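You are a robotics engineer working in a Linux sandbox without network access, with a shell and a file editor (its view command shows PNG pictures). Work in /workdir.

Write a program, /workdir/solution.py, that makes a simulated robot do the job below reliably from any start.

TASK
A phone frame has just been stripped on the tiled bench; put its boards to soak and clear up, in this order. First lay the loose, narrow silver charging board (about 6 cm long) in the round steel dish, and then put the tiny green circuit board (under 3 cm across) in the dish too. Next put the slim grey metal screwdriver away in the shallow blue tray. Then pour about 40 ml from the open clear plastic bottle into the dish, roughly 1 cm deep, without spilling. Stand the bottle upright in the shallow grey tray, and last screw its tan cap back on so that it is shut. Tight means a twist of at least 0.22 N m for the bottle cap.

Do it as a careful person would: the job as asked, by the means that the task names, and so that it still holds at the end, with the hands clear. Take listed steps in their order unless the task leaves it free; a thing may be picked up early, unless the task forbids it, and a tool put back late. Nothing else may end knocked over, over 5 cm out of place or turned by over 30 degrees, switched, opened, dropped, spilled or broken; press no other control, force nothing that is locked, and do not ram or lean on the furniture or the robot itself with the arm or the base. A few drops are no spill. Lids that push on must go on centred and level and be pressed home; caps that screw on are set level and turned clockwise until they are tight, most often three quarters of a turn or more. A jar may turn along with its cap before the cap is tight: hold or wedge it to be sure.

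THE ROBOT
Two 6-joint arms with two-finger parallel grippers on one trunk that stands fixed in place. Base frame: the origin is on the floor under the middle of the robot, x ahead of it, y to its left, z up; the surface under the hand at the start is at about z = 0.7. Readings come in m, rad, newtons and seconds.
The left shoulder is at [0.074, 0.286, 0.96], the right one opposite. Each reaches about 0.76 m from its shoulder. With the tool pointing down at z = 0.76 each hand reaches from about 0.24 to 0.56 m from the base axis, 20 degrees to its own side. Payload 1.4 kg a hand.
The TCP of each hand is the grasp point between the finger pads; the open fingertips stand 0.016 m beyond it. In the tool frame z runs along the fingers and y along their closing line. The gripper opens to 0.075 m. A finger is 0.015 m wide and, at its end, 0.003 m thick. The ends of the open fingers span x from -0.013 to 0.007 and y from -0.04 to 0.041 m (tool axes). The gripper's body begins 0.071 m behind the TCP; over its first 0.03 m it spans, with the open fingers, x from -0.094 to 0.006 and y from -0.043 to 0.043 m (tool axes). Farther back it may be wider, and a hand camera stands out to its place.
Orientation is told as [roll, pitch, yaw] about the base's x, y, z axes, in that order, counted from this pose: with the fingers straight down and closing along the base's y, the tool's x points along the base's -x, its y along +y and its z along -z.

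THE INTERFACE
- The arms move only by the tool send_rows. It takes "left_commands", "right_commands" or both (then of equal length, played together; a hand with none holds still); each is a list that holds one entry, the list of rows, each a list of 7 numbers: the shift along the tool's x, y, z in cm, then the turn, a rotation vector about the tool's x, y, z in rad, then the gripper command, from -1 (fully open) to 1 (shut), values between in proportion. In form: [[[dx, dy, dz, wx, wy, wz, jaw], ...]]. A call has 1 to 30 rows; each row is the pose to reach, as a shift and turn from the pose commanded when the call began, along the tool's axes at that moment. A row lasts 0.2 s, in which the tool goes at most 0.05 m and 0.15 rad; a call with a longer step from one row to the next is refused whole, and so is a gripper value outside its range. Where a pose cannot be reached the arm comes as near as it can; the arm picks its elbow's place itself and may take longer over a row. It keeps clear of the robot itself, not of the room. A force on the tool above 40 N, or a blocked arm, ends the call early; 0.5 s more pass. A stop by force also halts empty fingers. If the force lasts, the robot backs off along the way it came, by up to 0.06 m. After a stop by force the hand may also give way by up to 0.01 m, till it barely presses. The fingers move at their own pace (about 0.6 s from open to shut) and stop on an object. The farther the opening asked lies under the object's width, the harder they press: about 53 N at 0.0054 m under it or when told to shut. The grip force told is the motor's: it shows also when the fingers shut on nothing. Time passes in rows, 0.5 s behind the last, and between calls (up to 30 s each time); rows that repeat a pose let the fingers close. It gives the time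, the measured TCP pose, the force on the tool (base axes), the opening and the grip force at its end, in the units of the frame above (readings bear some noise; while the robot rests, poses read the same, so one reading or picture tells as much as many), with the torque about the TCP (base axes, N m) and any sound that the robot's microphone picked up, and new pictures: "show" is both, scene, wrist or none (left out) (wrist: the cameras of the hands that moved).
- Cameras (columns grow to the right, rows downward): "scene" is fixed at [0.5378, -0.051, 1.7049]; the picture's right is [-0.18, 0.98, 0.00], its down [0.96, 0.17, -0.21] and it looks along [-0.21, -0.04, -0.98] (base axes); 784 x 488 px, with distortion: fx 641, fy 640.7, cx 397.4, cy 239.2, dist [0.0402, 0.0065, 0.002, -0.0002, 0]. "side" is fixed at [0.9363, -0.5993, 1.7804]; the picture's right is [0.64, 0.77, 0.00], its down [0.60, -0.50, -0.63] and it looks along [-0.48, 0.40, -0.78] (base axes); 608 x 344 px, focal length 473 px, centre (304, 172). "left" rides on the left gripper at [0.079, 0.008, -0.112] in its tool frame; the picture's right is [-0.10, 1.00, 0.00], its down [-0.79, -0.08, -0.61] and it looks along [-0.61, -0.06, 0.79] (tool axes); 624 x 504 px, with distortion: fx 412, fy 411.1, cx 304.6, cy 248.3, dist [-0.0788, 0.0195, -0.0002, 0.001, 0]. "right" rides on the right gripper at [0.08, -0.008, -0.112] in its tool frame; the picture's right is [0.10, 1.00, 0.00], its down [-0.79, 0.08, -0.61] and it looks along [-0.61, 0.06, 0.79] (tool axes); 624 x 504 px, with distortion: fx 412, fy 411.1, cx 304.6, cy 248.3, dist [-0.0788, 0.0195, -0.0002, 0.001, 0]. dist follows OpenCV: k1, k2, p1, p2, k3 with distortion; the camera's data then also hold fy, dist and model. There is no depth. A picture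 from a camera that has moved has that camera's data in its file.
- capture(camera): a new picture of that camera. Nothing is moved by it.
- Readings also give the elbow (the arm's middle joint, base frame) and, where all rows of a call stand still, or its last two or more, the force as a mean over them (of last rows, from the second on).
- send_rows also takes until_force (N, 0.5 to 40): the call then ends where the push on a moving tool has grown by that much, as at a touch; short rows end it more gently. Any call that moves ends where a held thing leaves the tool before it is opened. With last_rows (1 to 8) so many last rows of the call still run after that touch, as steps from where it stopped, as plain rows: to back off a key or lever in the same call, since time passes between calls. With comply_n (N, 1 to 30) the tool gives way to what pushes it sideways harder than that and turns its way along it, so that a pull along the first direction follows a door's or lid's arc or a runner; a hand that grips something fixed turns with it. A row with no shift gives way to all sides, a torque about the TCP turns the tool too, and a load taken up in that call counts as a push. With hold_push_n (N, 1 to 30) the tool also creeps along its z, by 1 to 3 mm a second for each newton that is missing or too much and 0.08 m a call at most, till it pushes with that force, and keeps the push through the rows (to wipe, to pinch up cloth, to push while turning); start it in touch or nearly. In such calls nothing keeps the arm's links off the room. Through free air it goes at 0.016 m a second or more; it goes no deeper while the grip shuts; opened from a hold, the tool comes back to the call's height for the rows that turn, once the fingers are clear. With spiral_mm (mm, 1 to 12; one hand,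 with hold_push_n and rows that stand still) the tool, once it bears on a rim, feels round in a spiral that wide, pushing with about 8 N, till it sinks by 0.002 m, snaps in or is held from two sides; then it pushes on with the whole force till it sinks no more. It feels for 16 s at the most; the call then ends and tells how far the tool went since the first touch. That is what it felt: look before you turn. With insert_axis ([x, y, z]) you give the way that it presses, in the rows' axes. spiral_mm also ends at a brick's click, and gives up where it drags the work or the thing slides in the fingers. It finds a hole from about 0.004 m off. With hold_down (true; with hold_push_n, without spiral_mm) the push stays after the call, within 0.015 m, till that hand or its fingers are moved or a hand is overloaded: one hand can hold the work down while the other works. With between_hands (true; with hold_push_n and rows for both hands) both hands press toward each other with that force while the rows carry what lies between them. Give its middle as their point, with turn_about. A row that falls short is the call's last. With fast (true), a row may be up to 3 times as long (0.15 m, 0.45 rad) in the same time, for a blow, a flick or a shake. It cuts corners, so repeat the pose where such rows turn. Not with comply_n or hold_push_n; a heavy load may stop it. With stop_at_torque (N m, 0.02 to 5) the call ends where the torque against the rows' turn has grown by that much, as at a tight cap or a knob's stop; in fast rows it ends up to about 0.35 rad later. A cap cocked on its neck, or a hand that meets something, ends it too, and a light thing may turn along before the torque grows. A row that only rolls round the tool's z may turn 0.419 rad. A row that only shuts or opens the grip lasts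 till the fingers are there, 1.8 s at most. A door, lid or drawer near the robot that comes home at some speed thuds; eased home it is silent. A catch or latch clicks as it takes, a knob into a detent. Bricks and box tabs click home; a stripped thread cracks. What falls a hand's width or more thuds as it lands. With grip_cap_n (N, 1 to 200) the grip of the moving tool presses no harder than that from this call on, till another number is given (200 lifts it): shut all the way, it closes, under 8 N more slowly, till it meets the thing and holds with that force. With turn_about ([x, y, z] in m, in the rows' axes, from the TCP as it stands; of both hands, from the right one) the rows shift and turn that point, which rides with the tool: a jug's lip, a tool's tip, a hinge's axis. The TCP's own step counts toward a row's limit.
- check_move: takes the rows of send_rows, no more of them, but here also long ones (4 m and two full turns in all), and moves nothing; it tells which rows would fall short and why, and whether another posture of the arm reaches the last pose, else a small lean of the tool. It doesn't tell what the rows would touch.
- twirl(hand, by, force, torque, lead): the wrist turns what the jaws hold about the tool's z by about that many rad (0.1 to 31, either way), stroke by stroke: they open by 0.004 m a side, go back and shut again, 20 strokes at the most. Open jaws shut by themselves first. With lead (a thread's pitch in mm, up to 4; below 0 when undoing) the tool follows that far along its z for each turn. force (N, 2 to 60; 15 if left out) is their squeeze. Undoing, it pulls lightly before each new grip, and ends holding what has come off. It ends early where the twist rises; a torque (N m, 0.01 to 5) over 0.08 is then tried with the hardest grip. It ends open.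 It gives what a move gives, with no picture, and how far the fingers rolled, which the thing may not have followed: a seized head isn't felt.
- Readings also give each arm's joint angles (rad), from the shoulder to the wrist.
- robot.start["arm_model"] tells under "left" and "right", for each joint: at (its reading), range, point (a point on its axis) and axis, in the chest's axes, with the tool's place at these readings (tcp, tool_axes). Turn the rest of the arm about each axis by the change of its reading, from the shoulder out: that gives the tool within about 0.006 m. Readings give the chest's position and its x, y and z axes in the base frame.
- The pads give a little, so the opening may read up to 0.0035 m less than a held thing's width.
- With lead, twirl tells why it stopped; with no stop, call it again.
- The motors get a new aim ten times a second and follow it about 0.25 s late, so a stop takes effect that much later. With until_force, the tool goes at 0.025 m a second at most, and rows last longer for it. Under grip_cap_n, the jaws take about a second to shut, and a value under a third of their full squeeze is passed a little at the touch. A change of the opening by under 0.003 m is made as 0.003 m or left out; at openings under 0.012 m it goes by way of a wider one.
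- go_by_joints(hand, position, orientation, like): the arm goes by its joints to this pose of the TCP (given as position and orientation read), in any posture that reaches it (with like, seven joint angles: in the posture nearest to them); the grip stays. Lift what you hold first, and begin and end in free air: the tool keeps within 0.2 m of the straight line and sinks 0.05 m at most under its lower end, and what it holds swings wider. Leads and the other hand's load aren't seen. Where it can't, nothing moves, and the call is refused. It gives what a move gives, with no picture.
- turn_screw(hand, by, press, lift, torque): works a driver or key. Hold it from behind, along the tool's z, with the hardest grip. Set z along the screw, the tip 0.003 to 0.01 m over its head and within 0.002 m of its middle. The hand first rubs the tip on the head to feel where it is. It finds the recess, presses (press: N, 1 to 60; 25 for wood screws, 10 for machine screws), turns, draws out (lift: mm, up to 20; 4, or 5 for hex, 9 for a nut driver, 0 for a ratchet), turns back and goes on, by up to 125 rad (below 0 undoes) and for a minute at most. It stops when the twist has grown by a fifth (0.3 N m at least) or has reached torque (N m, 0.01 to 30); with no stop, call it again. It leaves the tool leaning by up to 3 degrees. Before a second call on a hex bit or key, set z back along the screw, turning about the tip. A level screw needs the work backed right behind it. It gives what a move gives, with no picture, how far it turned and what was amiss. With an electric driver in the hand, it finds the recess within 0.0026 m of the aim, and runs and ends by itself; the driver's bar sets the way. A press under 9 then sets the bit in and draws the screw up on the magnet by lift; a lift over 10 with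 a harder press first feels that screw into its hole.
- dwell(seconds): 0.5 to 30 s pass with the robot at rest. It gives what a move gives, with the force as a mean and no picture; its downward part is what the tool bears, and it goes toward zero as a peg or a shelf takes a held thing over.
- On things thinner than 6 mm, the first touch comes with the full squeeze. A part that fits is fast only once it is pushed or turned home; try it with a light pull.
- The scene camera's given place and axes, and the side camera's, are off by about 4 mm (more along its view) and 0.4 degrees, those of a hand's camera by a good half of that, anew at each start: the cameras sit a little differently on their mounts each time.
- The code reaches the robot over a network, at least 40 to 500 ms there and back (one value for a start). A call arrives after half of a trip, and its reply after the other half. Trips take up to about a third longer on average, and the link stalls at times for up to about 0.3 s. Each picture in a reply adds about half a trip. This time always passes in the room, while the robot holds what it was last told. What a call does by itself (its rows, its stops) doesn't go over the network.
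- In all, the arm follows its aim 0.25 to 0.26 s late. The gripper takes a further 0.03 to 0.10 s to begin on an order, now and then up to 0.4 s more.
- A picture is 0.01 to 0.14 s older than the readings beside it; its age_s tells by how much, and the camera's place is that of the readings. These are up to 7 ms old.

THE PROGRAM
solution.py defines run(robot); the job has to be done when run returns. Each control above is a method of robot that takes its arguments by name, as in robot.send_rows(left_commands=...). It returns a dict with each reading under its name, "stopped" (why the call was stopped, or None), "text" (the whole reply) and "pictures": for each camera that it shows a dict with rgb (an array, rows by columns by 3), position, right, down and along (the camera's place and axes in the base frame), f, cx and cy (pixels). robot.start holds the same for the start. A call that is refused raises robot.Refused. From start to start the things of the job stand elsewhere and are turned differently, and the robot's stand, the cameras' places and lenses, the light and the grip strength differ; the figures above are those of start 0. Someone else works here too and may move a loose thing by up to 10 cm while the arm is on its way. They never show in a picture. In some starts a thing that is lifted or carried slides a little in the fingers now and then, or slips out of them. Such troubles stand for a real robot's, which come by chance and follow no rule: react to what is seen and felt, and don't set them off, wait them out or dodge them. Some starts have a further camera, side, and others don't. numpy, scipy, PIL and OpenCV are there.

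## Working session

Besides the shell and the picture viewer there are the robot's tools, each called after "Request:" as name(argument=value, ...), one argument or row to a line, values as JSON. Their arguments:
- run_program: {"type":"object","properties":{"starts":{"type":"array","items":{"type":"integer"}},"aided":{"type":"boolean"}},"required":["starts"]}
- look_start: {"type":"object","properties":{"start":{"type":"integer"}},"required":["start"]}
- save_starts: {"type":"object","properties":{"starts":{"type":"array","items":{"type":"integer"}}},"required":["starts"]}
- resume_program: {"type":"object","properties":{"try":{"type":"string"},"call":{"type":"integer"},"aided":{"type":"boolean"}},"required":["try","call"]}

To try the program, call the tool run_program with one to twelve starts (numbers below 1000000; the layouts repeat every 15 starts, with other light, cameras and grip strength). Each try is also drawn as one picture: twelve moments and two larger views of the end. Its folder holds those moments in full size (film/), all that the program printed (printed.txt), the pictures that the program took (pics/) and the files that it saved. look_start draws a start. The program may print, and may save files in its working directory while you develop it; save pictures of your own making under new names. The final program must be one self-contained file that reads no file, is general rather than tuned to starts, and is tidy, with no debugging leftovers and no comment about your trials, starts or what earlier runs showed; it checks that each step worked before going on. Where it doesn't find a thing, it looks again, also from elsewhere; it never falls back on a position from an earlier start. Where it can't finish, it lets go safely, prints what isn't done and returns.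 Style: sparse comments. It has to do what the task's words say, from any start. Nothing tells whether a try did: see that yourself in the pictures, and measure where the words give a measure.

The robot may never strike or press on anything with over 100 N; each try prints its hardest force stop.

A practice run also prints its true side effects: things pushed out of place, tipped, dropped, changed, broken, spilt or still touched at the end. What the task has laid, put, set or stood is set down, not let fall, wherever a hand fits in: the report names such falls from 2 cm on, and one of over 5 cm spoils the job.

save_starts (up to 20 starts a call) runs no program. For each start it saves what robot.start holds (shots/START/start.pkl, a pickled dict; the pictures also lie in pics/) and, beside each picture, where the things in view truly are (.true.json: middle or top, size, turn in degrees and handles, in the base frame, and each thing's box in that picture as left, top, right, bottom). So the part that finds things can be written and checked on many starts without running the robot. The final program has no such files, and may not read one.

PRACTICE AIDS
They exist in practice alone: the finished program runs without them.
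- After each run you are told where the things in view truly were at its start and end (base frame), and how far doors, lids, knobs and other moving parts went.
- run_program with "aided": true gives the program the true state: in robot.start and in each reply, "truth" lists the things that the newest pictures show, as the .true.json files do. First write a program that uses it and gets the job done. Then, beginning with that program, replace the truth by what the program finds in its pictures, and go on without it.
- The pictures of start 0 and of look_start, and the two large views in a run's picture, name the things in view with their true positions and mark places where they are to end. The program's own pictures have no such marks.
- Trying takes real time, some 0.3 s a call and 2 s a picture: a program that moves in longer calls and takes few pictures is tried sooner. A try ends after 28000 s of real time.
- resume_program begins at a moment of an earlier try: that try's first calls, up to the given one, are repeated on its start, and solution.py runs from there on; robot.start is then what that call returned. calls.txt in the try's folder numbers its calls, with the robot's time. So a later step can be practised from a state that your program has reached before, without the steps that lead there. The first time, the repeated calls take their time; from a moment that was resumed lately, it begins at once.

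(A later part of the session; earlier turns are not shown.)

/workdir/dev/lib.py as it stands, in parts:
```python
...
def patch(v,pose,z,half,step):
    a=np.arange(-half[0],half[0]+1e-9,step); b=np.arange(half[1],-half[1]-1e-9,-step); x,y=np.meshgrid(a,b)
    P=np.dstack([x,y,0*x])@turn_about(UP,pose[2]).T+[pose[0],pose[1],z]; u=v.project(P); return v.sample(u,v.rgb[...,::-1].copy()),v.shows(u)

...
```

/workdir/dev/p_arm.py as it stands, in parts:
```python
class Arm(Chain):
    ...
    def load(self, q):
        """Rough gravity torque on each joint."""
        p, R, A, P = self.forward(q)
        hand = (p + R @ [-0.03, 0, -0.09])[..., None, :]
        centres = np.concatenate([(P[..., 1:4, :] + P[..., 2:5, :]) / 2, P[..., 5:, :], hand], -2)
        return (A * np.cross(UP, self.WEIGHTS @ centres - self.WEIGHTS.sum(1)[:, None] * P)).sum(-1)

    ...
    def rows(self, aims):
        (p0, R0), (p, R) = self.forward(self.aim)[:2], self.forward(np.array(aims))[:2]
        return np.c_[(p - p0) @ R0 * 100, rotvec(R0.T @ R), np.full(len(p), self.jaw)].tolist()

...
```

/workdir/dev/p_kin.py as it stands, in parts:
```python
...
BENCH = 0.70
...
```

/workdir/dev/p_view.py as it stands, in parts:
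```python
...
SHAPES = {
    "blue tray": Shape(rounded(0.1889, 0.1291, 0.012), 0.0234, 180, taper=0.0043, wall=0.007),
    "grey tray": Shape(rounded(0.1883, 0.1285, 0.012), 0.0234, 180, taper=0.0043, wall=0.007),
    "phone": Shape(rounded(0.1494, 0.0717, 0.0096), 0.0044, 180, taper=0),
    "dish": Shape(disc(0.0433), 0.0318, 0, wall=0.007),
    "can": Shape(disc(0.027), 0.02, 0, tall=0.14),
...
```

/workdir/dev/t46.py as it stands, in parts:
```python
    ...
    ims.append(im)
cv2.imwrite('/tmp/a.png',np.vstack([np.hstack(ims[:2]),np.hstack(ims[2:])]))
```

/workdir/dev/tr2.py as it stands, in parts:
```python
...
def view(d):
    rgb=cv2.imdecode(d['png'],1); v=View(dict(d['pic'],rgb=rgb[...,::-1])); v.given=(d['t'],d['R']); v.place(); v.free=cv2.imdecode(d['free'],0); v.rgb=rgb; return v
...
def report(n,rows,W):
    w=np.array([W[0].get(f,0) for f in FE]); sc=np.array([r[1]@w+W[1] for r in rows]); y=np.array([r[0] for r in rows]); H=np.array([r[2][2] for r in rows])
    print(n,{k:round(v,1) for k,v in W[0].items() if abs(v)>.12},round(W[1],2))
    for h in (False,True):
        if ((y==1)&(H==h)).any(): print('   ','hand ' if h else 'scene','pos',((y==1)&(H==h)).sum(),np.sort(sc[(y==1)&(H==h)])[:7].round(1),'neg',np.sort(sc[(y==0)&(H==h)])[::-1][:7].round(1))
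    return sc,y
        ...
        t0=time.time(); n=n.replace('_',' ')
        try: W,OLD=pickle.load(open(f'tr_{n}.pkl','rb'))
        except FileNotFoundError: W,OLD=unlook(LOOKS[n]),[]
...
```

```bash
cd /workdir/dev; cat p_arm.py p_run.py xrun.py y5.py; cat lib.py lv.py | cut -c1-250
```

```text
class Arm(Chain):
    """An arm whose true joints differ from their readings, and whose joints stick."""

    WEIGHTS = np.triu(np.ones((6, 5)), -1) * [1.5, 1.0, 0.45, 0.4, 0.7] * 9.8
    STIFFNESS = np.array([80.0, 80, 80, 10, 10, 10])
    PLAY = rad(0.18)
    # Joint offsets, sag under load, twist of the camera's mount, shift of the base.
    USUAL_FAULTS = np.r_[np.zeros(6), rad([0, 0, 0.1, 0.65, 0.65, 0]), np.zeros(6)]
    FAULT_SPREAD = np.r_[rad([0.5, 0.8, 1, 3, 1.5, 2.5, 0.01, 0.04, 0.1, 0.3, 0.4, 0.2, 0.3, 0.3, 0.3]), [0.006] * 3]

    def __init__(self, robot, hand):
        super().__init__(robot.start, hand)
        self.robot, self.hand, self.faults = robot, hand, self.USUAL_FAULTS.copy()
        self.offset, self.sag, self.twist, self.stray = np.split(self.faults, [6, 12, 15])
        self.push, self.play, self.jaw, self.q, self.hold = 0.0, 0.0, -1.0, None, None
        self.read(robot.start)
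        self.aim = self.q.copy()
        (p, R, A, P), picture = self.forward(self.q), robot.start["pictures"][hand]
        self.home = np.cross(A, p - P).T
        self.eye = self.told_eye = R.T @ (picture["position"] - p)
        self.lens = nearest_rotation(R.T @ np.column_stack([picture["right"], picture["down"], picture["along"]]))

    def read(self, state):
        self.state = state
        R = Rotation.from_euler("xyz", self.value("orientation")).as_matrix() @ DOWN_POSE
        q, fine = self.value("joint angles")[JOINTS], self.inverse(self.value("position"), R)[0]
        q = (q + fine) / 2 if abs(fine - q).max() < 0.006 else q
        if self.q is not None:
            self.play = float(np.clip(self.play + (q[0] - self.q[0]) / self.PLAY, -1, 1))
        self.q = q

    def value(self, name):
        return np.array(self.state[f"{self.hand}_{name}"])

    @property
    def width(self):
        return float(self.value("grip_width"))

    @property
    def holds(self):
        return bool(self.hold) and self.width > 0.004 and self.value("grasp_force") > 3

    def is_near(self, p, R):
        here, frame = self.pose()
        return norm(here - p) < 0.012 and norm(rotvec(frame @ R.T)) < 0.25

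    def load(self, q):
        """Rough gravity torque on each joint."""
        p, R, A, P = self.forward(q)
        hand = (p + R @ [-0.03, 0, -0.09])[..., None, :]
        centres = np.concatenate([(P[..., 1:4, :] + P[..., 2:5, :]) / 2, P[..., 5:, :], hand], -2)
        return (A * np.cross(UP, self.WEIGHTS @ centres - self.WEIGHTS.sum(1)[:, None] * P)).sum(-1)

    def error(self, q, play=0.0):
        return self.offset + self.sag * self.load(q) - np.eye(6)[0] * self.PLAY * play

    @property
    def shift(self):
        """Readings are nearly right about position at the first pose, whatever the offsets."""
        return self.stray - self.home @ self.offset

    def pose(self, q=None):
        p, R = self.forward(self.q + self.error(self.q, self.play) if q is None else q + self.error(q))[:2]
        return p + self.shift, R

    def reach(self, p, R):
        """The readings at which the tool truly has these poses, and the room left to the limits."""
        true, margin = self.inverse(p - self.shift, R)
        q = true - self.error(true - self.offset)
        return q, np.minimum(margin, self.slack(q))

    def solve(self, p, R):
        q, margin = self.reach(p, R)
        if margin < -0.03:
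            raise Trouble(f"the {self.hand} arm cannot reach {np.round(p, 3)}")
        q[0] += self.PLAY * np.clip(self.play + (q[0] + self.PLAY * self.play - self.q[0]) / self.PLAY * 3, -1, 1)
        return np.clip(q, self.limits[:, 0] + 0.015, self.limits[:, 1] - 0.015)

    def friction(self, q):
        return rad([0.2, 0.14, 0.2, 0.28, 0.24, 0.26] + abs(self.load(q)) * [0, 0.055, 0.03, 0.03, 0, 0])

    def spring(self, q, push):
        """How far past q the soft joints are commanded to press down with this force."""
        p, _, A, P = self.forward(q)
        return np.cross(A, p - P) @ UP * -push / self.STIFFNESS

    def rows(self, aims):
        (p0, R0), (p, R) = self.forward(self.aim)[:2], self.forward(np.array(aims))[:2]
        return np.c_[(p - p0) @ R0 * 100, rotvec(R0.T @ R), np.full(len(p), self.jaw)].tolist()

    def is_hindered(self, path):
        return "other arm" in self.robot.check_move(**{self.hand + "_commands": [self.rows(path)]})["text"]

    def send(self, rows, **options):
        try:
            self.read(self.robot.send_rows(**{self.hand + "_commands": [rows]}, **options))
        except self.robot.Refused as refusal:
            raise Stopped(f"a move of the {self.hand} arm was refused: {refusal}") from None
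        stop = self.state["stopped"] or "out of reach" in self.state["text"] and "out of reach"
        if stop:
            self.aim, self.push = self.q.copy(), 0.0
            raise Stopped(f"the {self.hand} arm was stopped: {stop}")

    def follow(self, path, push=0.0, **options):
        """Run through joint positions, commanding each joint ahead by its friction."""
        touch = push or self.push
        pushes = np.minimum(np.arange(1, len(path) + 1) / min(len(path), 4), 1) * (push - self.push) + self.push
        for first in range(0, len(path), 28):
            begin, last, aims, band = self.q, self.q.copy(), [], self.friction(self.q)
            lead = np.clip(self.aim - self.q - self.spring(self.q, self.push), -band, band)
            for q, force in zip(path[first:first + 28], pushes[first:]):
                moves = abs(q - last) > rad(0.06)
                lead = np.where(moves, np.sign(q - last) * self.friction(q), lead)
                last = np.where(moves, q, last)
                aim = np.clip(q + lead + self.spring(q, force), self.limits[:, 0] + 0.005, self.limits[:, 1] - 0.005)
                aims.append(aim)
            # A stop on torque takes its axis from the first row.
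            self.send([[0, 0, 0, 0, 0, 0.02, self.jaw]] * ("stop_at_torque" in options) + self.rows(aims + [aim]), **options)
            self.push, band, travel = force, self.friction(self.q), self.q - begin
            slid = (abs(travel) > rad(0.25)) & (travel * lead > 0)
            self.aim = aim if touch or self.hold else self.q + np.where(slid, lead, np.clip(aim - self.q, -band, band))

    def glide(self, corners, pace=1.0):
        """Go by joints through the corners, starting and ending gently."""
        fine = np.vstack([np.linspace(a, b, 20) for a, b in zip([self.q, *corners], corners)])
        p, R = self.forward(fine)[:2]
        steps = np.maximum(norm(np.diff(p, axis=0), axis=1) / 0.035, norm(rotvec(R[1:] @ flip(R[:-1])), axis=1) / 0.115)
        way = np.r_[0, np.cumsum(steps + 1e-9)] / pace
        speeds = np.minimum(np.arange(1, way[-1] + 4), np.arange(1, way[-1] + 4)[::-1]).clip(0, 3)
        self.follow(np.column_stack([np.interp(speeds.cumsum() / speeds.sum() * way[-1], way, joint) for joint in fine.T]))

    def line(self, p, R, step=0.02, swing=0.1, about=np.zeros(3), **options):
        p0, R0 = self.pose()
        w, a, b = rotvec(R @ R0.T), p0 + R0 @ about, p + R @ about
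        n = int(max(norm(p - p0) / step, norm(w) / swing)) + 1
        frames = [(f, turn(w * f) @ R0) for f in np.arange(1, n + 1) / n]
        self.follow([self.solve(a + (b - a) * f - M @ about, M) for f, M in frames], **options)

    def settle(self, p, R, tolerance=0.001, tries=4):
        for _ in range(tries):
            here, frame = self.pose()
            if norm(here - p) < tolerance and norm(rotvec(frame @ R.T)) < tolerance * 8:
                break
            self.line(p, R)

    def land(self, p, R, push):
        """Come down till the fingertips touch, and only then press, since pressing in the air drifts sideways."""
        self.line(p + UP * 0.007, R, step=0.012)
        self.settle(p + UP * 0.007, R, 0.0015, 3)
        self.line(p - UP * 0.002, R, step=0.002)
        self.follow([self.solve(p - UP * 0.002, R)] * 4, push=push)

    def grip(self, width, rows=3, **options):
        self.jaw = float(np.clip(1 - 2 * width / FULL_OPENING, -1, 1))
        self.send([[0, 0, 0, 0, 0, 0, self.jaw]] * rows, **options)


def work(job):
    steps = [("laying the charging board in the dish", job.stow, "charger", "dish"),
             ("putting the small board in the dish", job.stow, "chip", "dish"),
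             ("putting the screwdriver in the blue tray", job.stow, "screwdriver", "blue tray"),
             ("pouring 40 ml into the dish", job.pour),
             ("standing the bottle in the grey tray", job.stand),
             ("screwing the cap on", job.close),
             ("tightening the cap", job.tighten)]
    try:
        job.survey()
        job.calibrate()
        while steps:
            job.persist(*steps[0][1:])
            steps.pop(0)
    except Trouble as trouble:
        print(f"Stopping: {trouble}. Not done: {'; '.join(step[0] for step in steps)}.")
    job.park(job.arms)


import pickle, time, traceback
deg = np.degrees
np.set_printoptions(precision=4, suppress=True, linewidth=160)
NAMES = {'bottle': 'alcohol bottle', 'blue tray': 'blue board tray', 'grey tray': 'grey scrap tray', 'cap': 'bottle cap', 'charger': 'charging board', 'chip': 'small circuit board', 'screwdriver': 'grey precision screwdriver', 'dish': 'steel alcohol dish', 'phone': 'stripped phone frame', 'can': 'empty red can'}
class Logged:
    def __init__(s, robot):
        s._r = robot; s.start = robot.start; s.Refused = robot.Refused; s.n = 0; s.truth = {}; s.t = 0; s.log = []; s.views = []; s.note(robot.start)
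    def note(s, o):
        s.t = o.get('t', s.t)
        for t in o.get('truth', []) or []: s.truth[t['name']] = dict(t, at=s.n)
    def __getattr__(s, name):
        def f(**k):
            o = getattr(s._r, name)(**k); s.n += 1; s.note(o); s.log.append((name, k, {a: b for a, b in o.items() if a != 'pictures'}))
            extra = [l for l in o['text'].split('\n') if not l.startswith(('t:', 'left_', 'right_', 'chest', 'left joints', 'right joints', 'taken', 'stops so far'))]
            if o.get('stopped') or extra: say(s, name, o.get('stopped'), extra)
            if name == 'capture': s.last = o['pictures'][k['camera']]
            return o
        return f
    def true(s, n):
        t = s.truth.get(NAMES[n])
        return None if t is None else np.array([*t['centre'][:2], rad(t['yaw'] + 90 * (n == 'charger'))])
NOTES = open('notes.txt', 'w')
def say(r, *a): print('[%d %.0fs]' % (r.n, r.t), *a, file=NOTES, flush=True)
def miss(r, th):
    t = r.true(th.name)
    if t is None: return '%s %s' % (th.pose[:2].round(3), deg(th.pose[2]).round())
    per = th.shape.period
    return 'err %s %s' % (((th.pose[:2] - t[:2]) * 1e3).round(1), deg((th.pose[2] - t[2] + per / 2) % per - per / 2).round() if per else '')
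def spy(J, r):
    def keep(view, tag):
        r.views.append(dict(n=r.n, tag=tag, label=r.__dict__.get('label'), time=r.t, view=view, png=cv2.imencode('.png', r.last['rgb'][..., ::-1])[1], pic={k: v for k, v in r.last.items() if k != 'rgb'}, truth={k: dict(v) for k, v in r.truth.items()}, things={k: (t.pose.copy(), t.floor) for k, t in J.things.items()}))
    def wrapm(name, after):
        if not hasattr(J, name): return
        f = getattr(J, name)
        def g(*a, **k):
            o = f(*a, **k); after(o, *a, **k); return o
        setattr(J, name, g)
    wrapm('shoot', lambda v, arm: keep(v, arm.hand))
    wrapm('overhead', lambda v: keep(v, 'scene'))
    def surveyed(o):
        bad = [n + ' ' + (miss(r, J.things[n]) if n in J.things else 'MISSING') for n in SHAPES if n not in J.finished and (n not in J.things or r.true(n) is not None and norm(J.things[n].pose[:2] - r.true(n)[:2]) > .012)]
        if bad and r.n > 5: say(r, 'survey', bad)
    wrapm('survey', surveyed)
    wrapm('calibrate', lambda o: say(r, 'calib', *[deg(a.offset).round(1) for a in J.arms], 'eye', *[((a.eye - a.told_eye) * 1e3).round(1) for a in J.arms], 'noise', np.sort([norm(d['view'].noise[:3]) * 1e3 for d in r.views[1:]])[-3:].round(1), len(r.views) - 1, miss(r, J.things['dish'])))
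    wrapm('look', lambda th, arm, name, *a, **k: say(r, 'look', arm.hand, name, miss(r, th)))
    wrapm('look_at_bottle', lambda f, views, span: say(r, 'bottle', miss(r, J.things['bottle']), 'dz %.1f' % ((f[2] - J.things['bottle'].floor) * 1e3)))
    wrapm('drag', lambda o, *a: say(r, 'dragged', a))
    wrapm('pick', lambda arm, *a: arm and say(r, 'picked', arm.hold.name, 'w', arm.width, 'lean', deg(np.arcsin(-arm.pose()[1][2, 0])).round()))
    return wrapm, keep
_ca = changed_area
def changed_area(a, b):
    o = _ca(a, b); print('   changed mm2', round(o * 1e6), file=NOTES); return o
def save(r):
    out = []
    for d in r.views:
        v = d.pop('view'); v.place(); d.update(t=v.t, R=v.R, free=cv2.imencode('.png', v.free)[1], tcp=getattr(v, 'tcp', None), axes=getattr(v, 'axes', None), width=getattr(v, 'width', None)); out.append(d)
    pickle.dump(out, open('views.pkl', 'wb')); pickle.dump(r.log, open('calls.pkl', 'wb')); pickle.dump(r.start, open('start.pkl', 'wb'))
def run(robot):
    r = Logged(robot)
    try: main(r)
    except Exception: traceback.print_exc(file=__import__('sys').stdout)
    finally: save(r)
def tt(r, *names): return [(n, r.truth[NAMES[n]]['centre'], r.truth[NAMES[n]].get('tilt'), r.truth[NAMES[n]]['yaw']) for n in names if NAMES[n] in r.truth and r.truth[NAMES[n]]['at'] == r.n]
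def main(r):
    J = Capper(r); wrapm, keep = spy(J, r)
    def rel():
        c, b = r.truth[NAMES['cap']], r.truth[NAMES['bottle']]
        return 'cap-bottle', ((np.array(c['centre']) - b['centre']) * 1e3).round().tolist(), 'yaw b %s c-b %s' % (b['yaw'], (c['yaw'] - b['yaw']) % 360), 'tilts', c['tilt'], b['tilt']
    def shot(arm, label):
        r.label = label; v = J.shoot(arm); r.label = None; return v
    global depth_in
    _d = depth_in
    def depth_in(*a):
        o = _d(*a); say(r, 'depth %.1f' % (o * 1e3), 'tilt %.1f' % deg(J.tilt), 'ml %.0f' % (o * ML_PER_M)); return o
    _t = J.twist
    def twist(arm, centre, first, last, *a, **k):
        try: _t(arm, centre, first, last, *a, **k)
        finally:
            if k:
                txt = 'twist %.0f..%.0f at %.0f m %.2f z %.1f' % (deg(first), deg(last), deg(wrap(bearing(-arm.pose()[1][:, 0]) - bearing(centre - arm.base))), arm.value('moment')[2], (arm.pose()[0][2] - .016 - r.mouth[2]) * 1e3)
                if r.truth: J.overhead(); shot(arm, 'twist')
                say(r, txt, *(rel() if r.truth else ()))
    J.twist = twist
    wrapm('tighten', lambda o: r.truth and (J.overhead(), say(r, 'tight', o, *rel())))
    global next_try
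    _n = next_try
    def next_try(m):
        o = _n(m); say(r, 'probe', (o[:2] * 1e3).round(1), 'missed', [(x[:2] * 1e3).round(1) for x in m[-1:]]); return o
    wrapm('seat_cap', lambda o, arm: setattr(r, 'mouth', o) or r.truth and (shot(arm, 'seated'), say(r, 'seated', *rel(), (arm.hold.foot * 1e3).round(1))))
    wrapm('look_across', lambda o, v: say(r, 'across', miss(r, J.things['bottle'])))
    wrapm('stand', lambda o: say(r, 'stood', tt(r, 'bottle', 'grey tray')))
    def held(v, arm):
        t = arm.hold and r.truth.get(NAMES[arm.hold.name])
        if t and t['at'] == r.n:
            p, R = arm.pose(); c = p + R @ (arm.hold.foot + arm.hold.axes[:, 2] * SHAPES[arm.hold.name].top / 2); say(r, 'held', arm.hold.name, ((t['centre'] - c) * 1e3).round(), 'tilt', t['tilt'], 'vs %.0f' % deg(np.arccos((R @ arm.hold.axes)[2, 2].clip(-1, 1))))
    wrapm('shoot', held)
    _w = J.watch
    def watch(arm, d):
        v = _w(arm, d); o = J.other(arm)
        if r.truth and (J.tilt < rad(89) or J.poured > 30): held(v, o)
        return v
    J.watch = watch
    det = J.detect
    def detect(view, name, near=None, span=.03):
        o = det(view, name, near, span); t = r.true(name)
        if t is None or r.truth[NAMES[name]]['at'] != r.n or (near is not None and span < .1) or name in J.lifted and name not in J.things and J.before is not None and view.arm is None: return o
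        if o is None or norm(o.pose[:2] - t[:2]) > .03:
            say(r, 'HELPED', name, o and o.pose); o = Thing(name, t)
        return o
    if r.truth and HELP: J.detect = detect
    work(J)
HELP = True
import sys,os,pickle,time
_src=''.join(open('/workdir/dev/'+f).read() for f in os.environ.get('PARTS','p_kin.py p_arm.py p_view.py p_world.py p_plan.py p_eyes.py p_job.py p_pour.py p_cap.py').split() if os.path.exists('/workdir/dev/'+f))
exec(compile(_src,'all','exec'))
deg=np.degrees
np.set_printoptions(precision=4, suppress=True, linewidth=170)
from ds import data,RUNS
from mont import mont
from lay import layout
KEY={'blue tray':'blue','grey tray':'grey','screwdriver':'driver'}
def truths(tr):
    out={}
    for n in SHAPES:
        k=KEY.get(n,n)
        if k in tr: out[n]=tr[k]+[0,0,np.pi/2*(n=='charger')]
    return out
class Fake:
    def __init__(s,st): s.start=st
def load(s): return pickle.load(open(f'/workdir/shots/{s}/start.pkl','rb'))
def handview(a,o):
    a.q,a.play,a.state=o['q'],o['play'],o['state']
    return HandView(o['pictures'][a.hand],a)
def cached(s):
    C=pickle.load(open('/workdir/dev/calib.pkl','rb'))[s]; st,caps,tr=data(s); T=truths(tr); T.update(C['things']); arms={h:Arm(Fake(st),h) for h in HANDS}; V={}
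    for h,a in arms.items(): a.faults[:]=C['faults'][h]; a.eye=C['eye'][h]
    for k,o in caps:
        if k in HANDS: v=handview(arms[k],o); v.noise[:]=C['noise'][k,o['tag']]; key=k[0]+o['tag']
        else:
            v=View(o['pictures'][k]); key=k+'2'*(k in V)
            if k=='scene': v.noise[:]=C['scene']
        v.place(); v.rgb=o['pictures'][k]['rgb']; V[key]=v
    return T,arms,V
def patch(v,pose,z,half,step):
    a=np.arange(-half[0],half[0]+1e-9,step); b=np.arange(half[1],-half[1]-1e-9,-step); x,y=np.meshgrid(a,b)
    P=np.dstack([x,y,0*x])@turn_about(UP,pose[2]).T+[pose[0],pose[1],z]; u=v.project(P); return v.sample(u,v.rgb[...,::-1].copy()),v.shows(u)

def room(s,cls=None):
    st=load(s); tr=layout(s%15)
    if s%15: tr['blue']=np.r_[tr['cap'][:2]+[.18,.2],-np.pi/2]
    tr['phone']=np.r_[tr['cap'][:2]+[.26,-.04],-np.pi/2]; tr['can']=np.r_[tr['cap'][:2]+[.226,.414],0]
    J=(cls or Tidier)(Fake(st)); J.things={n:Thing(n,p) for n,p in truths(tr).items()}; J.berth=.015
    for a in J.arms: a.q=a.solve(a.base+[.19,.1*np.sign(a.base[1]),1],tool_axes(0.)); a.aim=a.q.copy()
    return J
from lib import *
from vw import views,img
def mk(d):
    v=View(dict(d['pic'],rgb=img(d)[...,::-1])); v.given=(d['t'],d['R']); v.place(); v.free=cv2.imdecode(d['free'],0); v.rgb=img(d); v.tcp,v.axes,v.width=d['tcp'],d['axes'],d['width']; v.d=d; return v
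def thing(d,n):
    p,f=d['things'][n]; return Thing(n,p,f)
```

```bash
cd /workdir/dev; cat p_pour.py p_cap.py
```

```text
LIP = np.array([0.012, 0, 0.156])
TILTS, LIP_HEIGHTS = rad([60, 75, 85, 95, 105, 118]), [0.135, 0.095, 0.074, 0.066, 0.064, 0.064]
ROLLS = rad([100, 50, 0, -50, -100])
BACK_OFF = 0.09
DOSE, ML_PER_M = 40, 4700
ML_PER_DEGREE = rad([96, 100, 104, 108, 118]), [12, 9, 5.5, 3.5, 1.5]
DEPTHS = np.arange(-24, 88) * 0.00025


def depth_in(before, after, known):
    """The liquid's depth, from two unrolled pictures of the dish's far wall and its depth in the first.

    Refraction lifts the floor's edge, which tells the depth roughly; the top of the bluer band tells it closely."""
    old, new = (np.gradient(np.exp(wall[..., 0]), axis=0)[12:] for wall in (before, after))
    lift = np.argmax([(old[:36] * new[k:k + 36]).sum() / norm(new[k:k + 36]) for k in range(24)])
    rough = known + (DEPTHS[lift] - DEPTHS[0]) / 0.37
    steps = np.correlate(np.median((after - before)[..., 1], 1), np.repeat([0.1, -0.1], 10), "same") * (abs(DEPTHS - rough) < 0.003)
    return DEPTHS[steps.argmax()] if steps.max() > 0.025 and lift > 2 else rough


class Pourer(Tidier):
    """Pours with one hand while the other hand's camera watches the level."""

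    def __init__(self, robot):
        super().__init__(robot)
        self.poured, self.tilt = 0, rad(88)

    def tilted(self, hold, tilt, toward, spin):
        """The tool's pose that keeps the bottle's lip over the dish."""
        frame = turn_about(UP, toward) @ turn_about([0, 1.0, 0], tilt)
        lip = self.things["dish"].foot + UP * np.interp(tilt, TILTS, LIP_HEIGHTS) - heading(toward) * 0.008
        return hold.tool(lip - frame @ LIP, frame @ turn_about(UP, spin))

    def choose_pour(self, arm, hold):
        toward, spin = grid(rad(np.arange(0, 360, 10)), rad(np.arange(-100, 101, 10)))
        balls = np.vstack([hand_balls(0.07), hold.balls])
        cost = 0.4 * abs(spin) + np.mean([self.strain(arm, *self.tilted(hold, tilt, toward, spin), balls, ["bottle"], [0])
                                          for tilt in TILTS], 0)
        return cost.min(), toward[cost.argmin()], spin[cost.argmin()]

    def capping_strain(self, arm, feet):
        return np.mean([self.strain(arm, feet + UP * LIP[2], tool_axes(bearing(feet - arm.base) + roll), hand_balls(0.04), ["bottle", "cap"])
                        for roll in ROLLS], 0)

    def choose_stand(self, arm, hold):
        """Where in the grey tray the bottle can be stood, let go of, and capped from above."""
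        x, y = grid(np.linspace(-0.04, 0.04, 5), [-0.01, 0, 0.01])
        feet = self.things["grey tray"].carry(np.c_[x, y, 0 * x + FLOORS["grey tray"]])
        spot, yaw = grid(range(len(x)), rad(np.arange(0, 360, 10)))
        p, R = hold.tool(feet[spot], turn_about(UP, yaw))
        cost = (5 * abs(x) + 20 * abs(y) + 2 * np.min([self.capping_strain(each, feet) for each in self.arms], 0))[spot]
        cost += self.strain(arm, p, R, hand_balls(FULL_OPENING), ["bottle"], [0, CARRY, -R[:, :, 2] * BACK_OFF])
        return cost.min(), p[cost.argmin()], R[cost.argmin()]

    def choose_clasp(self, bottle):
        """The arm and tool pose for taking the bottle by its sides."""
        least, best = np.inf, None
        for arm, lean, height in itertools.product(self.arms, rad([58, 65]), (0.075, 0.085)):
            yaw = bearing(bottle.foot - arm.base) + rad(np.arange(-60, 61, 5))
            p, R = np.tile(bottle.foot + UP * height, (len(yaw), 1)), tool_axes(yaw, lean)
            cost = self.strain(arm, p, R, hand_balls(FULL_OPENING), ["bottle"], [0, UP * 0.015, -R[:, :, 2] * BACK_OFF])
            k = (cost + 0.3 * norm(arm.reach(p, R)[0] - arm.q, axis=1) + 0.3 * abs(yaw - yaw.mean())).argmin()
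            if cost[k] < least:
                hold = Hold(bottle, p[k], R[k])
                total = cost[k] + self.choose_pour(arm, hold)[0] + self.choose_stand(arm, hold)[0]
                least, best = (total, (arm, p[k], R[k])) if total < least else (least, best)
        if not best:
            raise Trouble("no hand can get at the bottle")
        return best

    def look_at_bottle(self, views, span):
        """Fit the bottle's outline from first guesses up to span round its last place."""
        old, shifts = self.things.pop("bottle"), np.arange(-span, span + 1e-6, 0.01)
        guesses = [Thing("bottle", old.pose + [x, y, 0], old.floor) for x in shifts for y in shifts]
        counts = [refine(views, guess, (12, 6, 2.5), 0.002) for guess in guesses]
        if max(counts) < 70 * len(views):
            self.mistakes.append(("bottle", old.pose[:2]))
            raise Trouble("the bottle is not where it was seen")
        found = guesses[np.argmax(counts)]
        self.things["bottle"] = Thing("bottle", found.pose, old.floor)
        return found.foot

    def look_across(self, view):
        """Correct the bottle's place only across the line of sight."""
        bottle, seen = self.things["bottle"], copy.copy(self.things["bottle"])
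        refine([view], seen, (12, 6, 2.5), 0.002)
        across = heading(bearing(bottle.foot - view.t) + np.pi / 2)
        bottle.pose = bottle.pose + across * np.clip((seen.foot - bottle.foot) @ across, -0.006, 0.006)

    def clasp(self, arm, p, R, just_seen=False):
        """Close in on the bottle by sight, since it only just fits between the fingers."""
        arm.jaw, back, grasp = -1.0, -R[:, 2] * BACK_OFF, p - self.things["bottle"].foot
        self.go(arm, p + back, R)
        for share, span in ((1, 0.03), (0.7, 0.01)):
            arm.line(p + back * share, R)
            if just_seen:
                self.look_across(self.shoot(arm))
            else:
                self.look_at_bottle([self.shoot(arm)], span)
            p = self.things["bottle"].foot + grasp
            arm.line(p + back * share, R)
        arm.settle(p + back * 0.6, R, 0.0006)
        arm.line(p, R, step=0.005)
        arm.grip(0, rows=4, grip_cap_n=200)
        if not 0.06 < arm.width < 0.072:
            raise Trouble("the bottle is not between the fingers")

    def unclasp(self, arm):
        arm.grip(FULL_OPENING)
        p, R = arm.pose()
        arm.line(p - R[:, 2] * BACK_OFF, R, step=0.006)

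    def take_bottle(self):
        self.need("bottle", "dish", "grey tray")
        arm, p, R = self.choose_clasp(self.things["bottle"])
        self.clasp(arm, p, R)
        p, R = arm.pose()
        arm.hold = Hold(self.things.pop("bottle"), p, R)
        arm.line(p + UP * 0.015, R, step=0.004)
        arm.line(p + UP * 0.015 - R[:, 2] * BACK_OFF / 2, R, step=0.008)
        return arm

    def choose_watch(self, arm, pourer):
        """A pose from which the free hand sees the dish's far wall, low enough for the liquid to show."""
        dish = self.things["dish"]
        yaw, roll, slope, distance = grid(rad(np.arange(0, 360, 15)), rad(np.arange(-90, 91, 30)), rad([30, 35, 42]), [0.22, 0.26, 0.3, 0.34, 0.38])
        sight = heading(yaw) * np.cos(slope)[:, None] - UP * np.sin(slope)[:, None]
        R = turn(sight * roll[:, None]) @ tool_axes(yaw, np.arccos(-GAZE[0]) - slope)
        eyes = dish.foot + UP * 0.02 - sight * distance[:, None]
        p = eyes - R @ arm.eye
        cost = self.strain(arm, p, R, hand_balls(FULL_OPENING), shifts=[0]) + 6 * distance + 2 * slope + 0.1 * abs(roll)
        rays = np.linspace(dish.foot + UP * 0.012 + heading(yaw + np.array([[-0.7], [0], [0.7]])) * 0.038, eyes, 30)
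        gaps = [thing.distance(rays) for thing in self.things.values() if thing is not dish]
        gaps.append(self.distance_to(pourer, rays, self.claims[pourer][:1]) - 0.007)
        cost = np.where(np.min(gaps, (0, 1, 2)) > 0, cost + 0.1 / (p[:, 0] - 0.16).clip(1e-3), np.inf)
        k = cheapest(cost, "the free hand cannot watch the dish")
        return p[k], R[k]

    def prepare_pour(self, arm):
        """Bring both hands into place, so far apart that the robot will not halt them with the bottle tilted."""
        watcher = self.other(arm)
        for _ in range(5):
            dish, (cost, *way) = self.things["dish"], self.choose_pour(arm, arm.hold)
            cheapest(cost, "the dish is out of the bottle's reach")
            self.claims = {arm: [arm.solve(*self.tilted(arm.hold, tilt, *way)) for tilt in TILTS]}
            watcher.jaw = -1.0
            self.go(watcher, *self.choose_watch(watcher, arm))
            if norm(self.look(watcher, "dish").foot - dish.foot) < 0.012:
                self.go(arm, *self.tilted(arm.hold, TILTS[0], *way))
                poses, way_over = [self.tilted(arm.hold, tilt, *way) for tilt in TILTS], watcher.pose()[0] - dish.foot
                if not arm.is_hindered([arm.solve(p + way_over / norm(way_over) * 0.015, R) for p, R in poses]):
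                    return way
                self.apart += 0.012
        raise Trouble("the hands cannot take up their places at the dish")

    def watch(self, arm, dish):
        """The dish's far wall, unrolled into rows of equal depth; the rim is fitted anew, as a resting arm creeps."""
        view, last = self.shoot(arm), dish.foot
        if refine([view], dish, (6, 4, 2.5)) < 30 or norm(dish.foot - last) > 0.006:
            raise Trouble("the dish is no longer under the bottle")
        z, around = np.meshgrid(DEPTHS + FLOORS["dish"], np.linspace(-0.7, 0.7, 70), indexing="ij")
        wall = heading(bearing(dish.foot - view.t) + around) * (0.0368 + 0.18 * z)[..., None] + UP * z[..., None]
        return view.sample(view.project(dish.foot + wall))

    def pour(self):
        """Let out a little at a time, tilting back in between, since only still liquid shows its level."""
        arm = self.holder() or self.take_bottle()
        if "dish" not in self.things:
            self.need("dish")
        way, watcher = self.prepare_pour(arm), self.other(arm)
        seen, known = copy.copy(self.things["dish"]), self.poured / ML_PER_M
        before = self.watch(watcher, seen)
        while self.poured < DOSE - 2.5 and self.tilt < TILTS[-1]:
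            step = min(24, DOSE - self.poured)
            self.tilt = min(self.tilt + rad(step / np.interp(self.tilt, *ML_PER_DEGREE)), TILTS[-1])
            tilts = self.tilt - (self.tilt - TILTS[0]) * np.linspace(1, 0, 26) ** 2
            path = [arm.solve(*self.tilted(arm.hold, tilt, *way)) for tilt in tilts]
            arm.follow(path)
            self.robot.dwell(seconds=3)
            arm.follow(path[::-2] + path[:1])
            self.robot.dwell(seconds=1.5)
            self.poured = depth_in(before, self.watch(watcher, seen), known) * ML_PER_M
        self.claims = {}
        if self.poured < 0.8 * DOSE:
            print(f"The bottle gave only about {self.poured:.0f} ml.")
        return True

    def stand(self):
        arm = self.holder() or self.take_bottle()
        for _ in range(2):
            cost, p, R = self.choose_stand(arm, arm.hold)
            cheapest(cost, "the grey tray is out of the bottle's reach")
            self.go(arm, p + CARRY, R)
            view, tray = self.overhead(), self.things["grey tray"].foot[:2]
            scores, poses = view.scores("grey tray", tray - 0.11, tray + 0.11, view.free)
            if norm(poses[scores.argmax(), :2] - tray) < 0.012:
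                break
            self.need("grey tray")
        else:
            self.go(arm, p + CARRY, R)
        arm.line(p + UP * 0.015, R, step=0.008)
        arm.settle(p + UP * 0.015, R)
        arm.line(p, R, step=0.003, push=2)
        (p, R), hold, arm.hold = arm.pose(), arm.hold, None
        self.things["bottle"] = Thing("bottle", (p + R @ hold.foot) * [1, 1, 0], BENCH + FLOORS["grey tray"])
        self.unclasp(arm)
        self.look_at_bottle([self.shoot(arm)], 0.01)
        self.finished.add("bottle")
        return True


CAP_GRASP, TORQUE = 0.152, 0.4


def next_try(misses):
    """The offset at which the cap most likely goes on, after it did not at these."""
    spots = np.c_[(*grid(*[np.arange(-0.004, 0.0041, 0.0004)] * 2), np.zeros(21 * 21))]
    odds = (1 + (norm(spots, axis=1) / 0.0012) ** 2) ** -2
    for miss in misses:
        odds *= 1 - 0.9 * np.exp(-(norm(spots - miss, axis=1) / 0.001) ** 4)
    return spots[((norm(spots[:, None] - spots, axis=2) < 0.0009) @ odds).argmax()]


class Capper(Pourer):
    """Runs the cap on with one hand, and tightens it while the other hand holds the bottle."""

    def places(self, arm, name, home):
        if home != "bottle":
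            return super().places(arm, name, home)
        feet = self.things[home].foot[None]
        return feet + UP * (LIP[2] + 0.008), bearing(feet - arm.base), np.zeros(1), self.capping_strain(arm, feet)

    def on_axis(self, arm, point, roll, grasp=np.zeros(3)):
        """The tool's pose that puts the grasp, a point in its own frame, there."""
        R = tool_axes(bearing(point - arm.base) + roll)
        return point - R @ grasp, R

    def sight_cap(self, arm):
        """Picture the held cap over the bottle, and note where it sits in the fingers."""
        view = self.shoot(arm)
        foot = view.tcp + view.axes @ arm.hold.foot
        cap = Thing("cap", foot * [1, 1, 0], foot[2])
        if refine([view], cap, (12, 8, 4, 2.5)) < 12:
            raise Trouble("the cap does not sit as it was taken")
        arm.hold.foot = (cap.foot - view.tcp) @ view.axes * [1, 0, 1]
        return view

    def seat_cap(self, arm):
        """Line the cap up by two views at right angles, then try spots till it sinks over the neck."""
        mouth, misses = self.things["bottle"].foot + UP * LIP[2], []
        self.go(arm, *self.on_axis(arm, mouth + UP * 0.025, ROLLS[2], arm.hold.foot))
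        mouth = self.look_at_bottle([self.sight_cap(arm)], 0.03) + UP * LIP[2]
        arm.line(*self.on_axis(arm, mouth + UP * 0.008, ROLLS[2], arm.hold.foot))
        views = [self.sight_cap(arm)]
        arm.line(*self.on_axis(arm, mouth + UP * 0.008, ROLLS[0], arm.hold.foot))
        views.append(self.sight_cap(arm))
        mouth = self.look_at_bottle(views, 0) + UP * LIP[2]
        for _ in range(8):
            p, R = self.on_axis(arm, mouth + next_try(misses), ROLLS[0], arm.hold.foot)
            arm.settle(p + UP * 0.006, R, 0.0006)
            arm.line(p - UP * 0.007, R, step=0.002)
            here, frame = arm.pose()
            if here[2] < p[2] - 0.003:
                arm.line(p - UP * 0.015, R, step=0.003)
                if arm.pose()[0][2] < p[2] - 0.009:
                    return mouth
            misses.append((here + frame @ arm.hold.foot - mouth) * [1, 1, 0])
            arm.line(p + UP * 0.006, R, step=0.004)
        raise Trouble("the cap does not go over the neck")

    def twist(self, arm, centre, first, last, grasp=np.zeros(3), step=0.08, **options):
        rolls = np.linspace(first, last, int(abs(last - first) / step) + 2)[1:]
        arm.follow([arm.solve(*self.on_axis(arm, centre, roll, grasp)) for roll in rolls], **options)

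    def leave_cap(self, arm):
        arm.follow([arm.q] * 4)
        arm.grip(0.05)
        p, R = arm.pose()
        arm.line(p + HOVER, R, step=0.008)

    def close(self):
        """Put the cap on and run it down its thread."""
        if not self.holder():
            self.survey()
        if arm := self.fetch("cap", "bottle"):
            mouth = self.seat_cap(arm)
            arm.follow([arm.q] * 4, push=8)
            (p, R), grasp = arm.pose(), arm.hold.foot
            self.twist(arm, p + R @ grasp, ROLLS[0], ROLLS[-1], grasp, push=8)
            if arm.pose()[0][2] - grasp[2] > mouth[2] - 0.012:
                self.twist(arm, p + R @ grasp, ROLLS[-1], ROLLS[0], grasp, push=3)
                raise Trouble("the cap does not run down its thread")
            arm.hold = None
            self.finished.add("cap")
            self.leave_cap(arm)
            return True

    def choose_hands(self, foot):
        """The arm that turns the cap with its range of roll, and the pose in which the other one holds the bottle."""
        best, rolls = (np.inf,), rad(np.arange(105, -106, -7.5))
        for arm in self.arms:
            other, top = self.other(arm), foot + UP * CAP_GRASP
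            p, R = np.tile(top, (len(rolls), 1)), tool_axes(bearing(top - arm.base) + rolls)
            free = np.isfinite(self.strain(arm, p, R, hand_balls(0.05), ["bottle"]))
            hands = top + hand_balls(0.05)[:, :3] @ flip(R)
            yaw, lean, height = grid(bearing(foot - other.base) + rad(np.arange(-60, 61, 10)), rad([65, 70, 75]), [0.075, 0.085, 0.095])
            R = tool_axes(yaw, lean)
            p = foot + UP * height[:, None] - R[:, :, 2] * 0.004
            cost = self.strain(other, p, R, hand_balls(FULL_OPENING), ["bottle"], [0, -R[:, :, 2] * BACK_OFF])
            for k in np.flatnonzero(cost < np.inf):
                gaps = (self.distance_to(other, hands, [other.solve(p[k], R[k])]) - hand_balls(0.05)[:, 3]).min(1)
                clear = np.flatnonzero(free & (gaps > 0.008))
                stroke = max(np.split(clear, np.flatnonzero(np.diff(clear) > 1) + 1), key=len)
                if len(stroke) > 3 and (total := cost[k] + 8 / len(stroke)) < best[0]:
                    best = total, arm, rolls[stroke[[0, -1]]], p[k], R[k]
        return best

    def tighten(self):
        """One hand holds the bottle while the other turns the cap till it resists."""
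        self.park(self.arms)
        cost, *plan = self.choose_hands(self.things["bottle"].foot)
        cheapest(cost, "the hands cannot get at bottle and cap together")
        arm, (first, last), p, R = plan
        other, grasp, arm.jaw = self.other(arm), p - self.things["bottle"].foot, -0.5
        self.go(arm, *self.on_axis(arm, self.things["bottle"].foot + UP * CAP_GRASP + HOVER, first))
        top = self.look_at_bottle([self.shoot(arm)], 0.03) + UP * CAP_GRASP
        arm.line(*self.on_axis(arm, top, first), step=0.008)
        self.claims = {arm: []}
        self.clasp(other, self.things["bottle"].foot + grasp, R, just_seen=True)
        tight = False
        for _ in range(int(rad(500) / (first - last))):
            arm.settle(*self.on_axis(arm, top, first))
            arm.grip(0, rows=4, grip_cap_n=200)
            if not 0.027 < arm.width < 0.035:
                break
            if tight := self.resists(arm, top, first, last):
                break
            arm.grip(0.05)
            self.twist(arm, top, last, first)
        arm.grip(0.05)
        self.unclasp(other)
        self.leave_cap(arm)
        self.claims = {}
        return tight

    def resists(self, arm, top, roll, last):
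        """Turn the gripped cap; it counts as tight when it stops the hand twice at nearly the same place."""
        stops = 0
        while roll > last:
            try:
                self.twist(arm, top, roll, last, stop_at_torque=TORQUE)
                return False
            except Stopped as stop:
                if "torque" not in str(stop):
                    raise
            begun, roll = roll, wrap(bearing(-arm.pose()[1][:, 0]) - bearing(top - arm.base))
            if stops and begun - roll < rad(20):
                return True
            stops += 1
```

```bash
cd /workdir/dev; cat > t50.py <<'E'
from tr2 import *
# montage of worst positives / negatives
D={(*d['key'],d['hand']):d for d in pickle.load(open('set.pkl','rb'))}
n=sys.argv[1].replace('_',' '); W,rows=pickle.load(open(f'tr_{n}.pkl','rb'))
sc,y=report(n,rows,W)
out=[]
def pat(r,s):
    v=view(D[r[2]]); h=max(SHAPES[n].radius*1.6,.05)
    im,ok=patch(v,r[3],BENCH+.003,(h,h*.6),h/100); im=im[...,::-1].copy(); im[~ok]=im[~ok]//2+np.uint8([0,0,100])
    cv2.putText(im,'%s %d %s %.1f'%(r[2][0][:12].replace('_start','_'),r[2][1],'H'*r[2][2],s),(2,10),0,.38,(0,0,255) if not r[0] else (0,120,0),1); return im
P=[k for k in np.argsort(sc) if y[k]][:18]; N=[]; seen=set()
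for k in np.argsort(-sc):
    kk=(rows[k][2],tuple(np.round(rows[k][3][:2]/.03)))
    if not y[k] and kk not in seen: seen.add(kk); N.append(k)
    if len(N)==18: break
ims=[pat(rows[k],sc[k]) for k in P+N]
cv2.imwrite('/tmp/a.png',np.vstack([np.hstack(ims[i:i+6]) for i in range(0,36,6)]))
E
OMP_NUM_THREADS=1 python t50.py screwdriver
```

```text
screwdriver {'edge': -0.5, 'hard': 2.7, 'i_grey': 1.9, 'i_tan': -4.5, 'i_dark': 3.2, 'i_bright': 0.5, 'i_black': -2.8, 'i_busy': -0.9, 'i_sharp': 3.1, 'a_grey': -6.5, 'a_tan': -1.7, 'a_green': -2.1, 'a_dark': -7.4, 'a_bright': 1.6, 'a_busy': 2.5, 'a_sharp': -2.6, 'a_hidden': -3.6} -2.51
    scene pos 138 [-1.7 -1.3 -1.3 -1.3 -1.2 -1.2 -0.7] neg [0.7 0.6 0.4 0.3 0.2 0.2 0.2]
    hand  pos 89 [-1.1 -0.9 -0.3 -0.2 -0.1 -0.1 -0.1] neg [-0.1 -0.1 -0.1 -0.1 -0.1 -0.1 -0.2]
```

View /tmp/a.png

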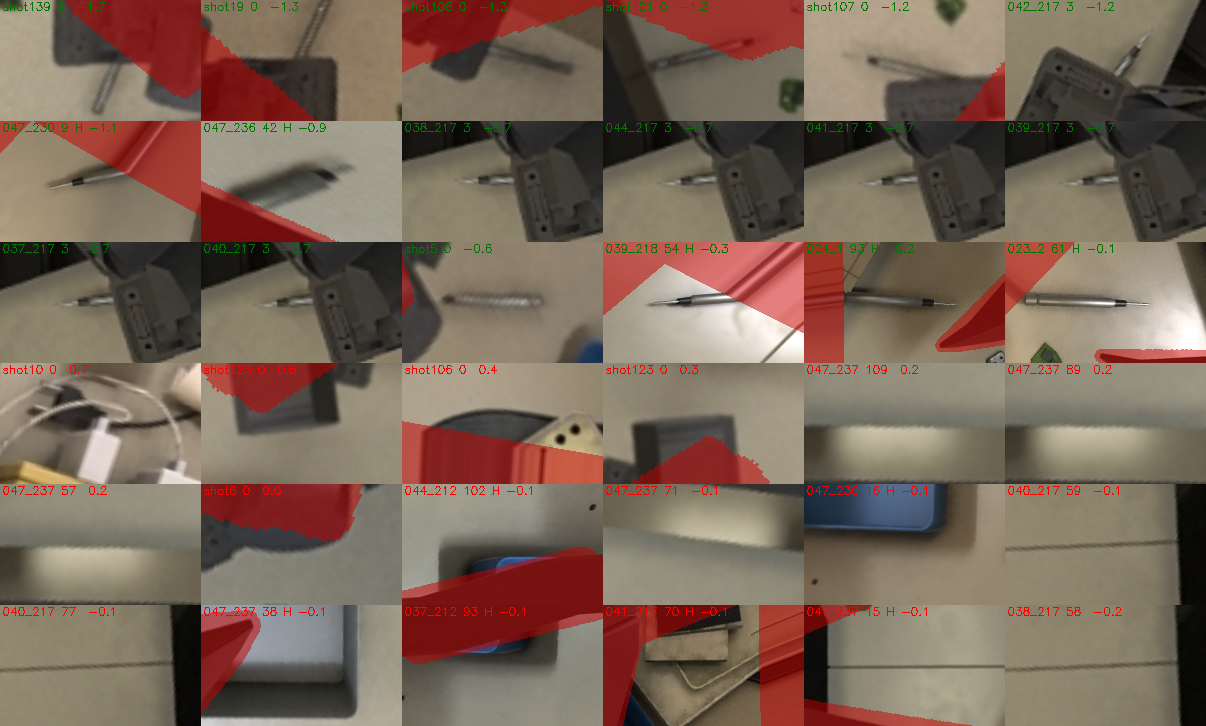

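```bash
cd /workdir/dev; cat t48.py; cat p_kin.py | sed -n 1,132p
```

```text
from lib import *
S=list(range(20))+list(range(100,140))
L=[layout(s) for s in range(15)]
pts=np.array([np.r_[l[n][:2],.7] for l in L for n in('charger','chip','driver','cap','grey','bottle')])
res=[];hid={}
for s in S:
    st=load(s); J=Room(Fake(st)); p=st['pictures']['scene']; v=View(p)
    res.append(np.median(norm(v.slopes(pts,np.array([0,1.,0])),axis=1))/1000)
    rays=np.linspace(pts,v.t,60)
    for a in J.arms:
        sg=np.sign(a.base[1])
        for name,(d,yaw,lean) in dict(now=([.19,.1*sg,1],0,0),low=([.2,.12*sg,.92],30*sg,0),side=([.12,.16*sg,.98],50*sg,0),side2=([.1,.17*sg,1.0],20*sg,0),side3=([.14,.15*sg,.95],0,0),inner=([.12,-.2*sg,1.0],-60*sg,0),inner2=([.1,-.18*sg,.95],-60*sg,0)).items():
            P,R=a.base+d,tool_axes(rad(yaw),rad(lean)); q,m=a.reach(P,R)
            J.parked=set(J.arms); c=J.clearance(a,q,hand_balls(.075))
            g=J.distance_to(a,rays,[q]).min(0)
            hid.setdefault((a.hand,name),[]).append(((g<.015).mean(),m,c))
print(np.sort(res).round(2))
for k,v in hid.items(): v=np.array(v); print(k,'mean hidden %.3f'%v[:,0].mean(),'starts>0',(v[:,0]>0).sum(),'max %.2f'%v[:,0].max(),'margin %.2f clear %.3f'%(v[:,1].min(),v[:,2].min()))
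"""Put two phone boards to soak, clear the screwdriver away, pour, and cap the bottle."""
import collections
import contextlib
import copy
import functools
import itertools

import cv2
import numpy as np
from scipy.ndimage import gaussian_filter1d, map_coordinates
from scipy.spatial import KDTree
from scipy.spatial.transform import Rotation

HANDS = ("left", "right")
JOINTS = [0, 1, 3, 4, 5, 6]
BENCH = 0.70
UP = np.array([0.0, 0.0, 1.0])
DOWN_POSE = np.diag([-1.0, 1.0, -1.0])
FULL_OPENING = 0.075
rad, norm = np.radians, np.linalg.norm


class Trouble(Exception):
    pass


class Stopped(Trouble):
    pass


def turn(v):
    v = np.asarray(v, float)
    return Rotation.from_rotvec(v.reshape(-1, 3)).as_matrix().reshape(v.shape[:-1] + (3, 3))


def turn_about(axis, angle):
    return turn(np.multiply.outer(np.asarray(angle, float), axis))


def rotvec(R):
    return Rotation.from_matrix(R.reshape(-1, 3, 3)).as_rotvec().reshape(R.shape[:-1])


def flip(R):
    return np.swapaxes(R, -1, -2)


def grid(*axes):
    return [values.ravel() for values in np.meshgrid(*axes, indexing="ij")]


def heading(angle):
    return np.stack([np.cos(angle), np.sin(angle), 0 * angle], -1)


def wrap(angle):
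    return (angle + np.pi) % (2 * np.pi) - np.pi


def nearest_rotation(M):
    u, _, v = np.linalg.svd(M)
    return u @ v


def bearing(v):
    return np.arctan2(v[..., 1], v[..., 0])


def cheapest(cost, failure):
    if not np.isfinite(np.min(cost)):
        raise Trouble(failure)
    return np.argmin(cost)


def tool_axes(yaw, lean=0.0):
    """Fingers down, closing across the heading yaw, tips leaning toward that heading."""
    return turn_about(UP, yaw) @ turn_about([0, -1.0, 0], lean) @ DOWN_POSE


class Chain:
    """Forward and closed-form inverse kinematics of one arm."""

    def __init__(self, start, hand):
        model = start["arm_model"][hand]
        C, origin = np.array(start["chest axes"]).T, np.array(start["chest position"])
        self.zero = np.array(model["at"])[JOINTS]
        self.limits = np.array(model["range"])[JOINTS]
        self.axes = np.array(model["axis"])[JOINTS] @ C.T
        self.axes /= norm(self.axes, axis=1)[:, None]
        self.points = np.array(model["point"])[JOINTS] @ C.T + origin
        self.tcp = C @ model["tcp"] + origin
        self.frame = nearest_rotation(C @ np.array(model["tool_axes"]).T)
        self.level = np.array([0, 0, np.pi / 2, 0, np.pi / 2, 0])
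        p, R, A, P = self.forward(self.level)
        self.base, self.level_frame = P[0] * [1, 1, 0], R
        self.signs = np.sign([A[0, 2], 1, 1, 1, A[4, 2], A[5, 0]])
        wrist = np.array([P[4, 0], P[5, 1], P[5, 2]])
        self.wrist = R.T @ (wrist - p)
        self.shoulder = complex(P[1, 0] - P[0, 0], P[1, 2])
        self.upper, self.fore = (complex(*(P[i + 1] - P[i])[::2]) for i in (1, 2))
        self.link = wrist[0] - P[3, 0]

    def forward(self, q):
        """Tool place and axes, joint axes and points on them, for any stack of joint angles."""
        turns = np.moveaxis(turn(self.axes * (q - self.zero)[..., None]), -3, 0)
        R, t, A, P = np.eye(3) + 0 * turns[0], 0, [], []
        for axis, point, r in zip(self.axes, self.points, turns):
            A.append(R @ axis)
            P.append(R @ point + t)
            R = R @ r
            t = P[-1] - R @ point
        return R @ self.tcp + t, R @ self.frame, np.stack(A, -2), np.stack(P, -2)

    def slack(self, q):
        return np.minimum(q - self.limits[:, 0], self.limits[:, 1] - q).min(-1)

    def inverse(self, p, R):
        """Joints for any stack of poses, and how far they stay from their limits (rad)."""
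        w = p + R @ self.wrist - self.base
        swing = bearing(w)
        M = turn_about(UP, -swing) @ R @ self.level_frame.T
        pitch = np.arctan2(-M[..., 2, 0], M[..., 0, 0])
        side = np.arcsin(np.clip(M[..., 1, 0], -1, 1))
        roll = np.arctan2(-M[..., 1, 2], M[..., 1, 1])
        d = np.hypot(w[..., 0], w[..., 1]) + 1j * w[..., 2] - self.link * np.exp(-1j * pitch) - self.shoulder
        a, b = abs(self.upper), abs(self.fore)
        cos = (abs(d) ** 2 - a * a - b * b) / (2 * a * b)
        bend = np.arccos(np.clip(cos, -1, 1))
        q2 = wrap(np.angle(self.upper) - np.angle(d) + np.angle(a + b * np.exp(-1j * bend)))
        q3 = bend + np.angle(self.fore) - np.angle(self.upper)
        q = np.stack([swing, q2, q3, wrap(pitch - q2 - q3), side, roll], -1) * self.signs + self.level
        return q, np.minimum(self.slack(q), np.where(cos < 1, bend - 0.3, 0.7 - cos))
```

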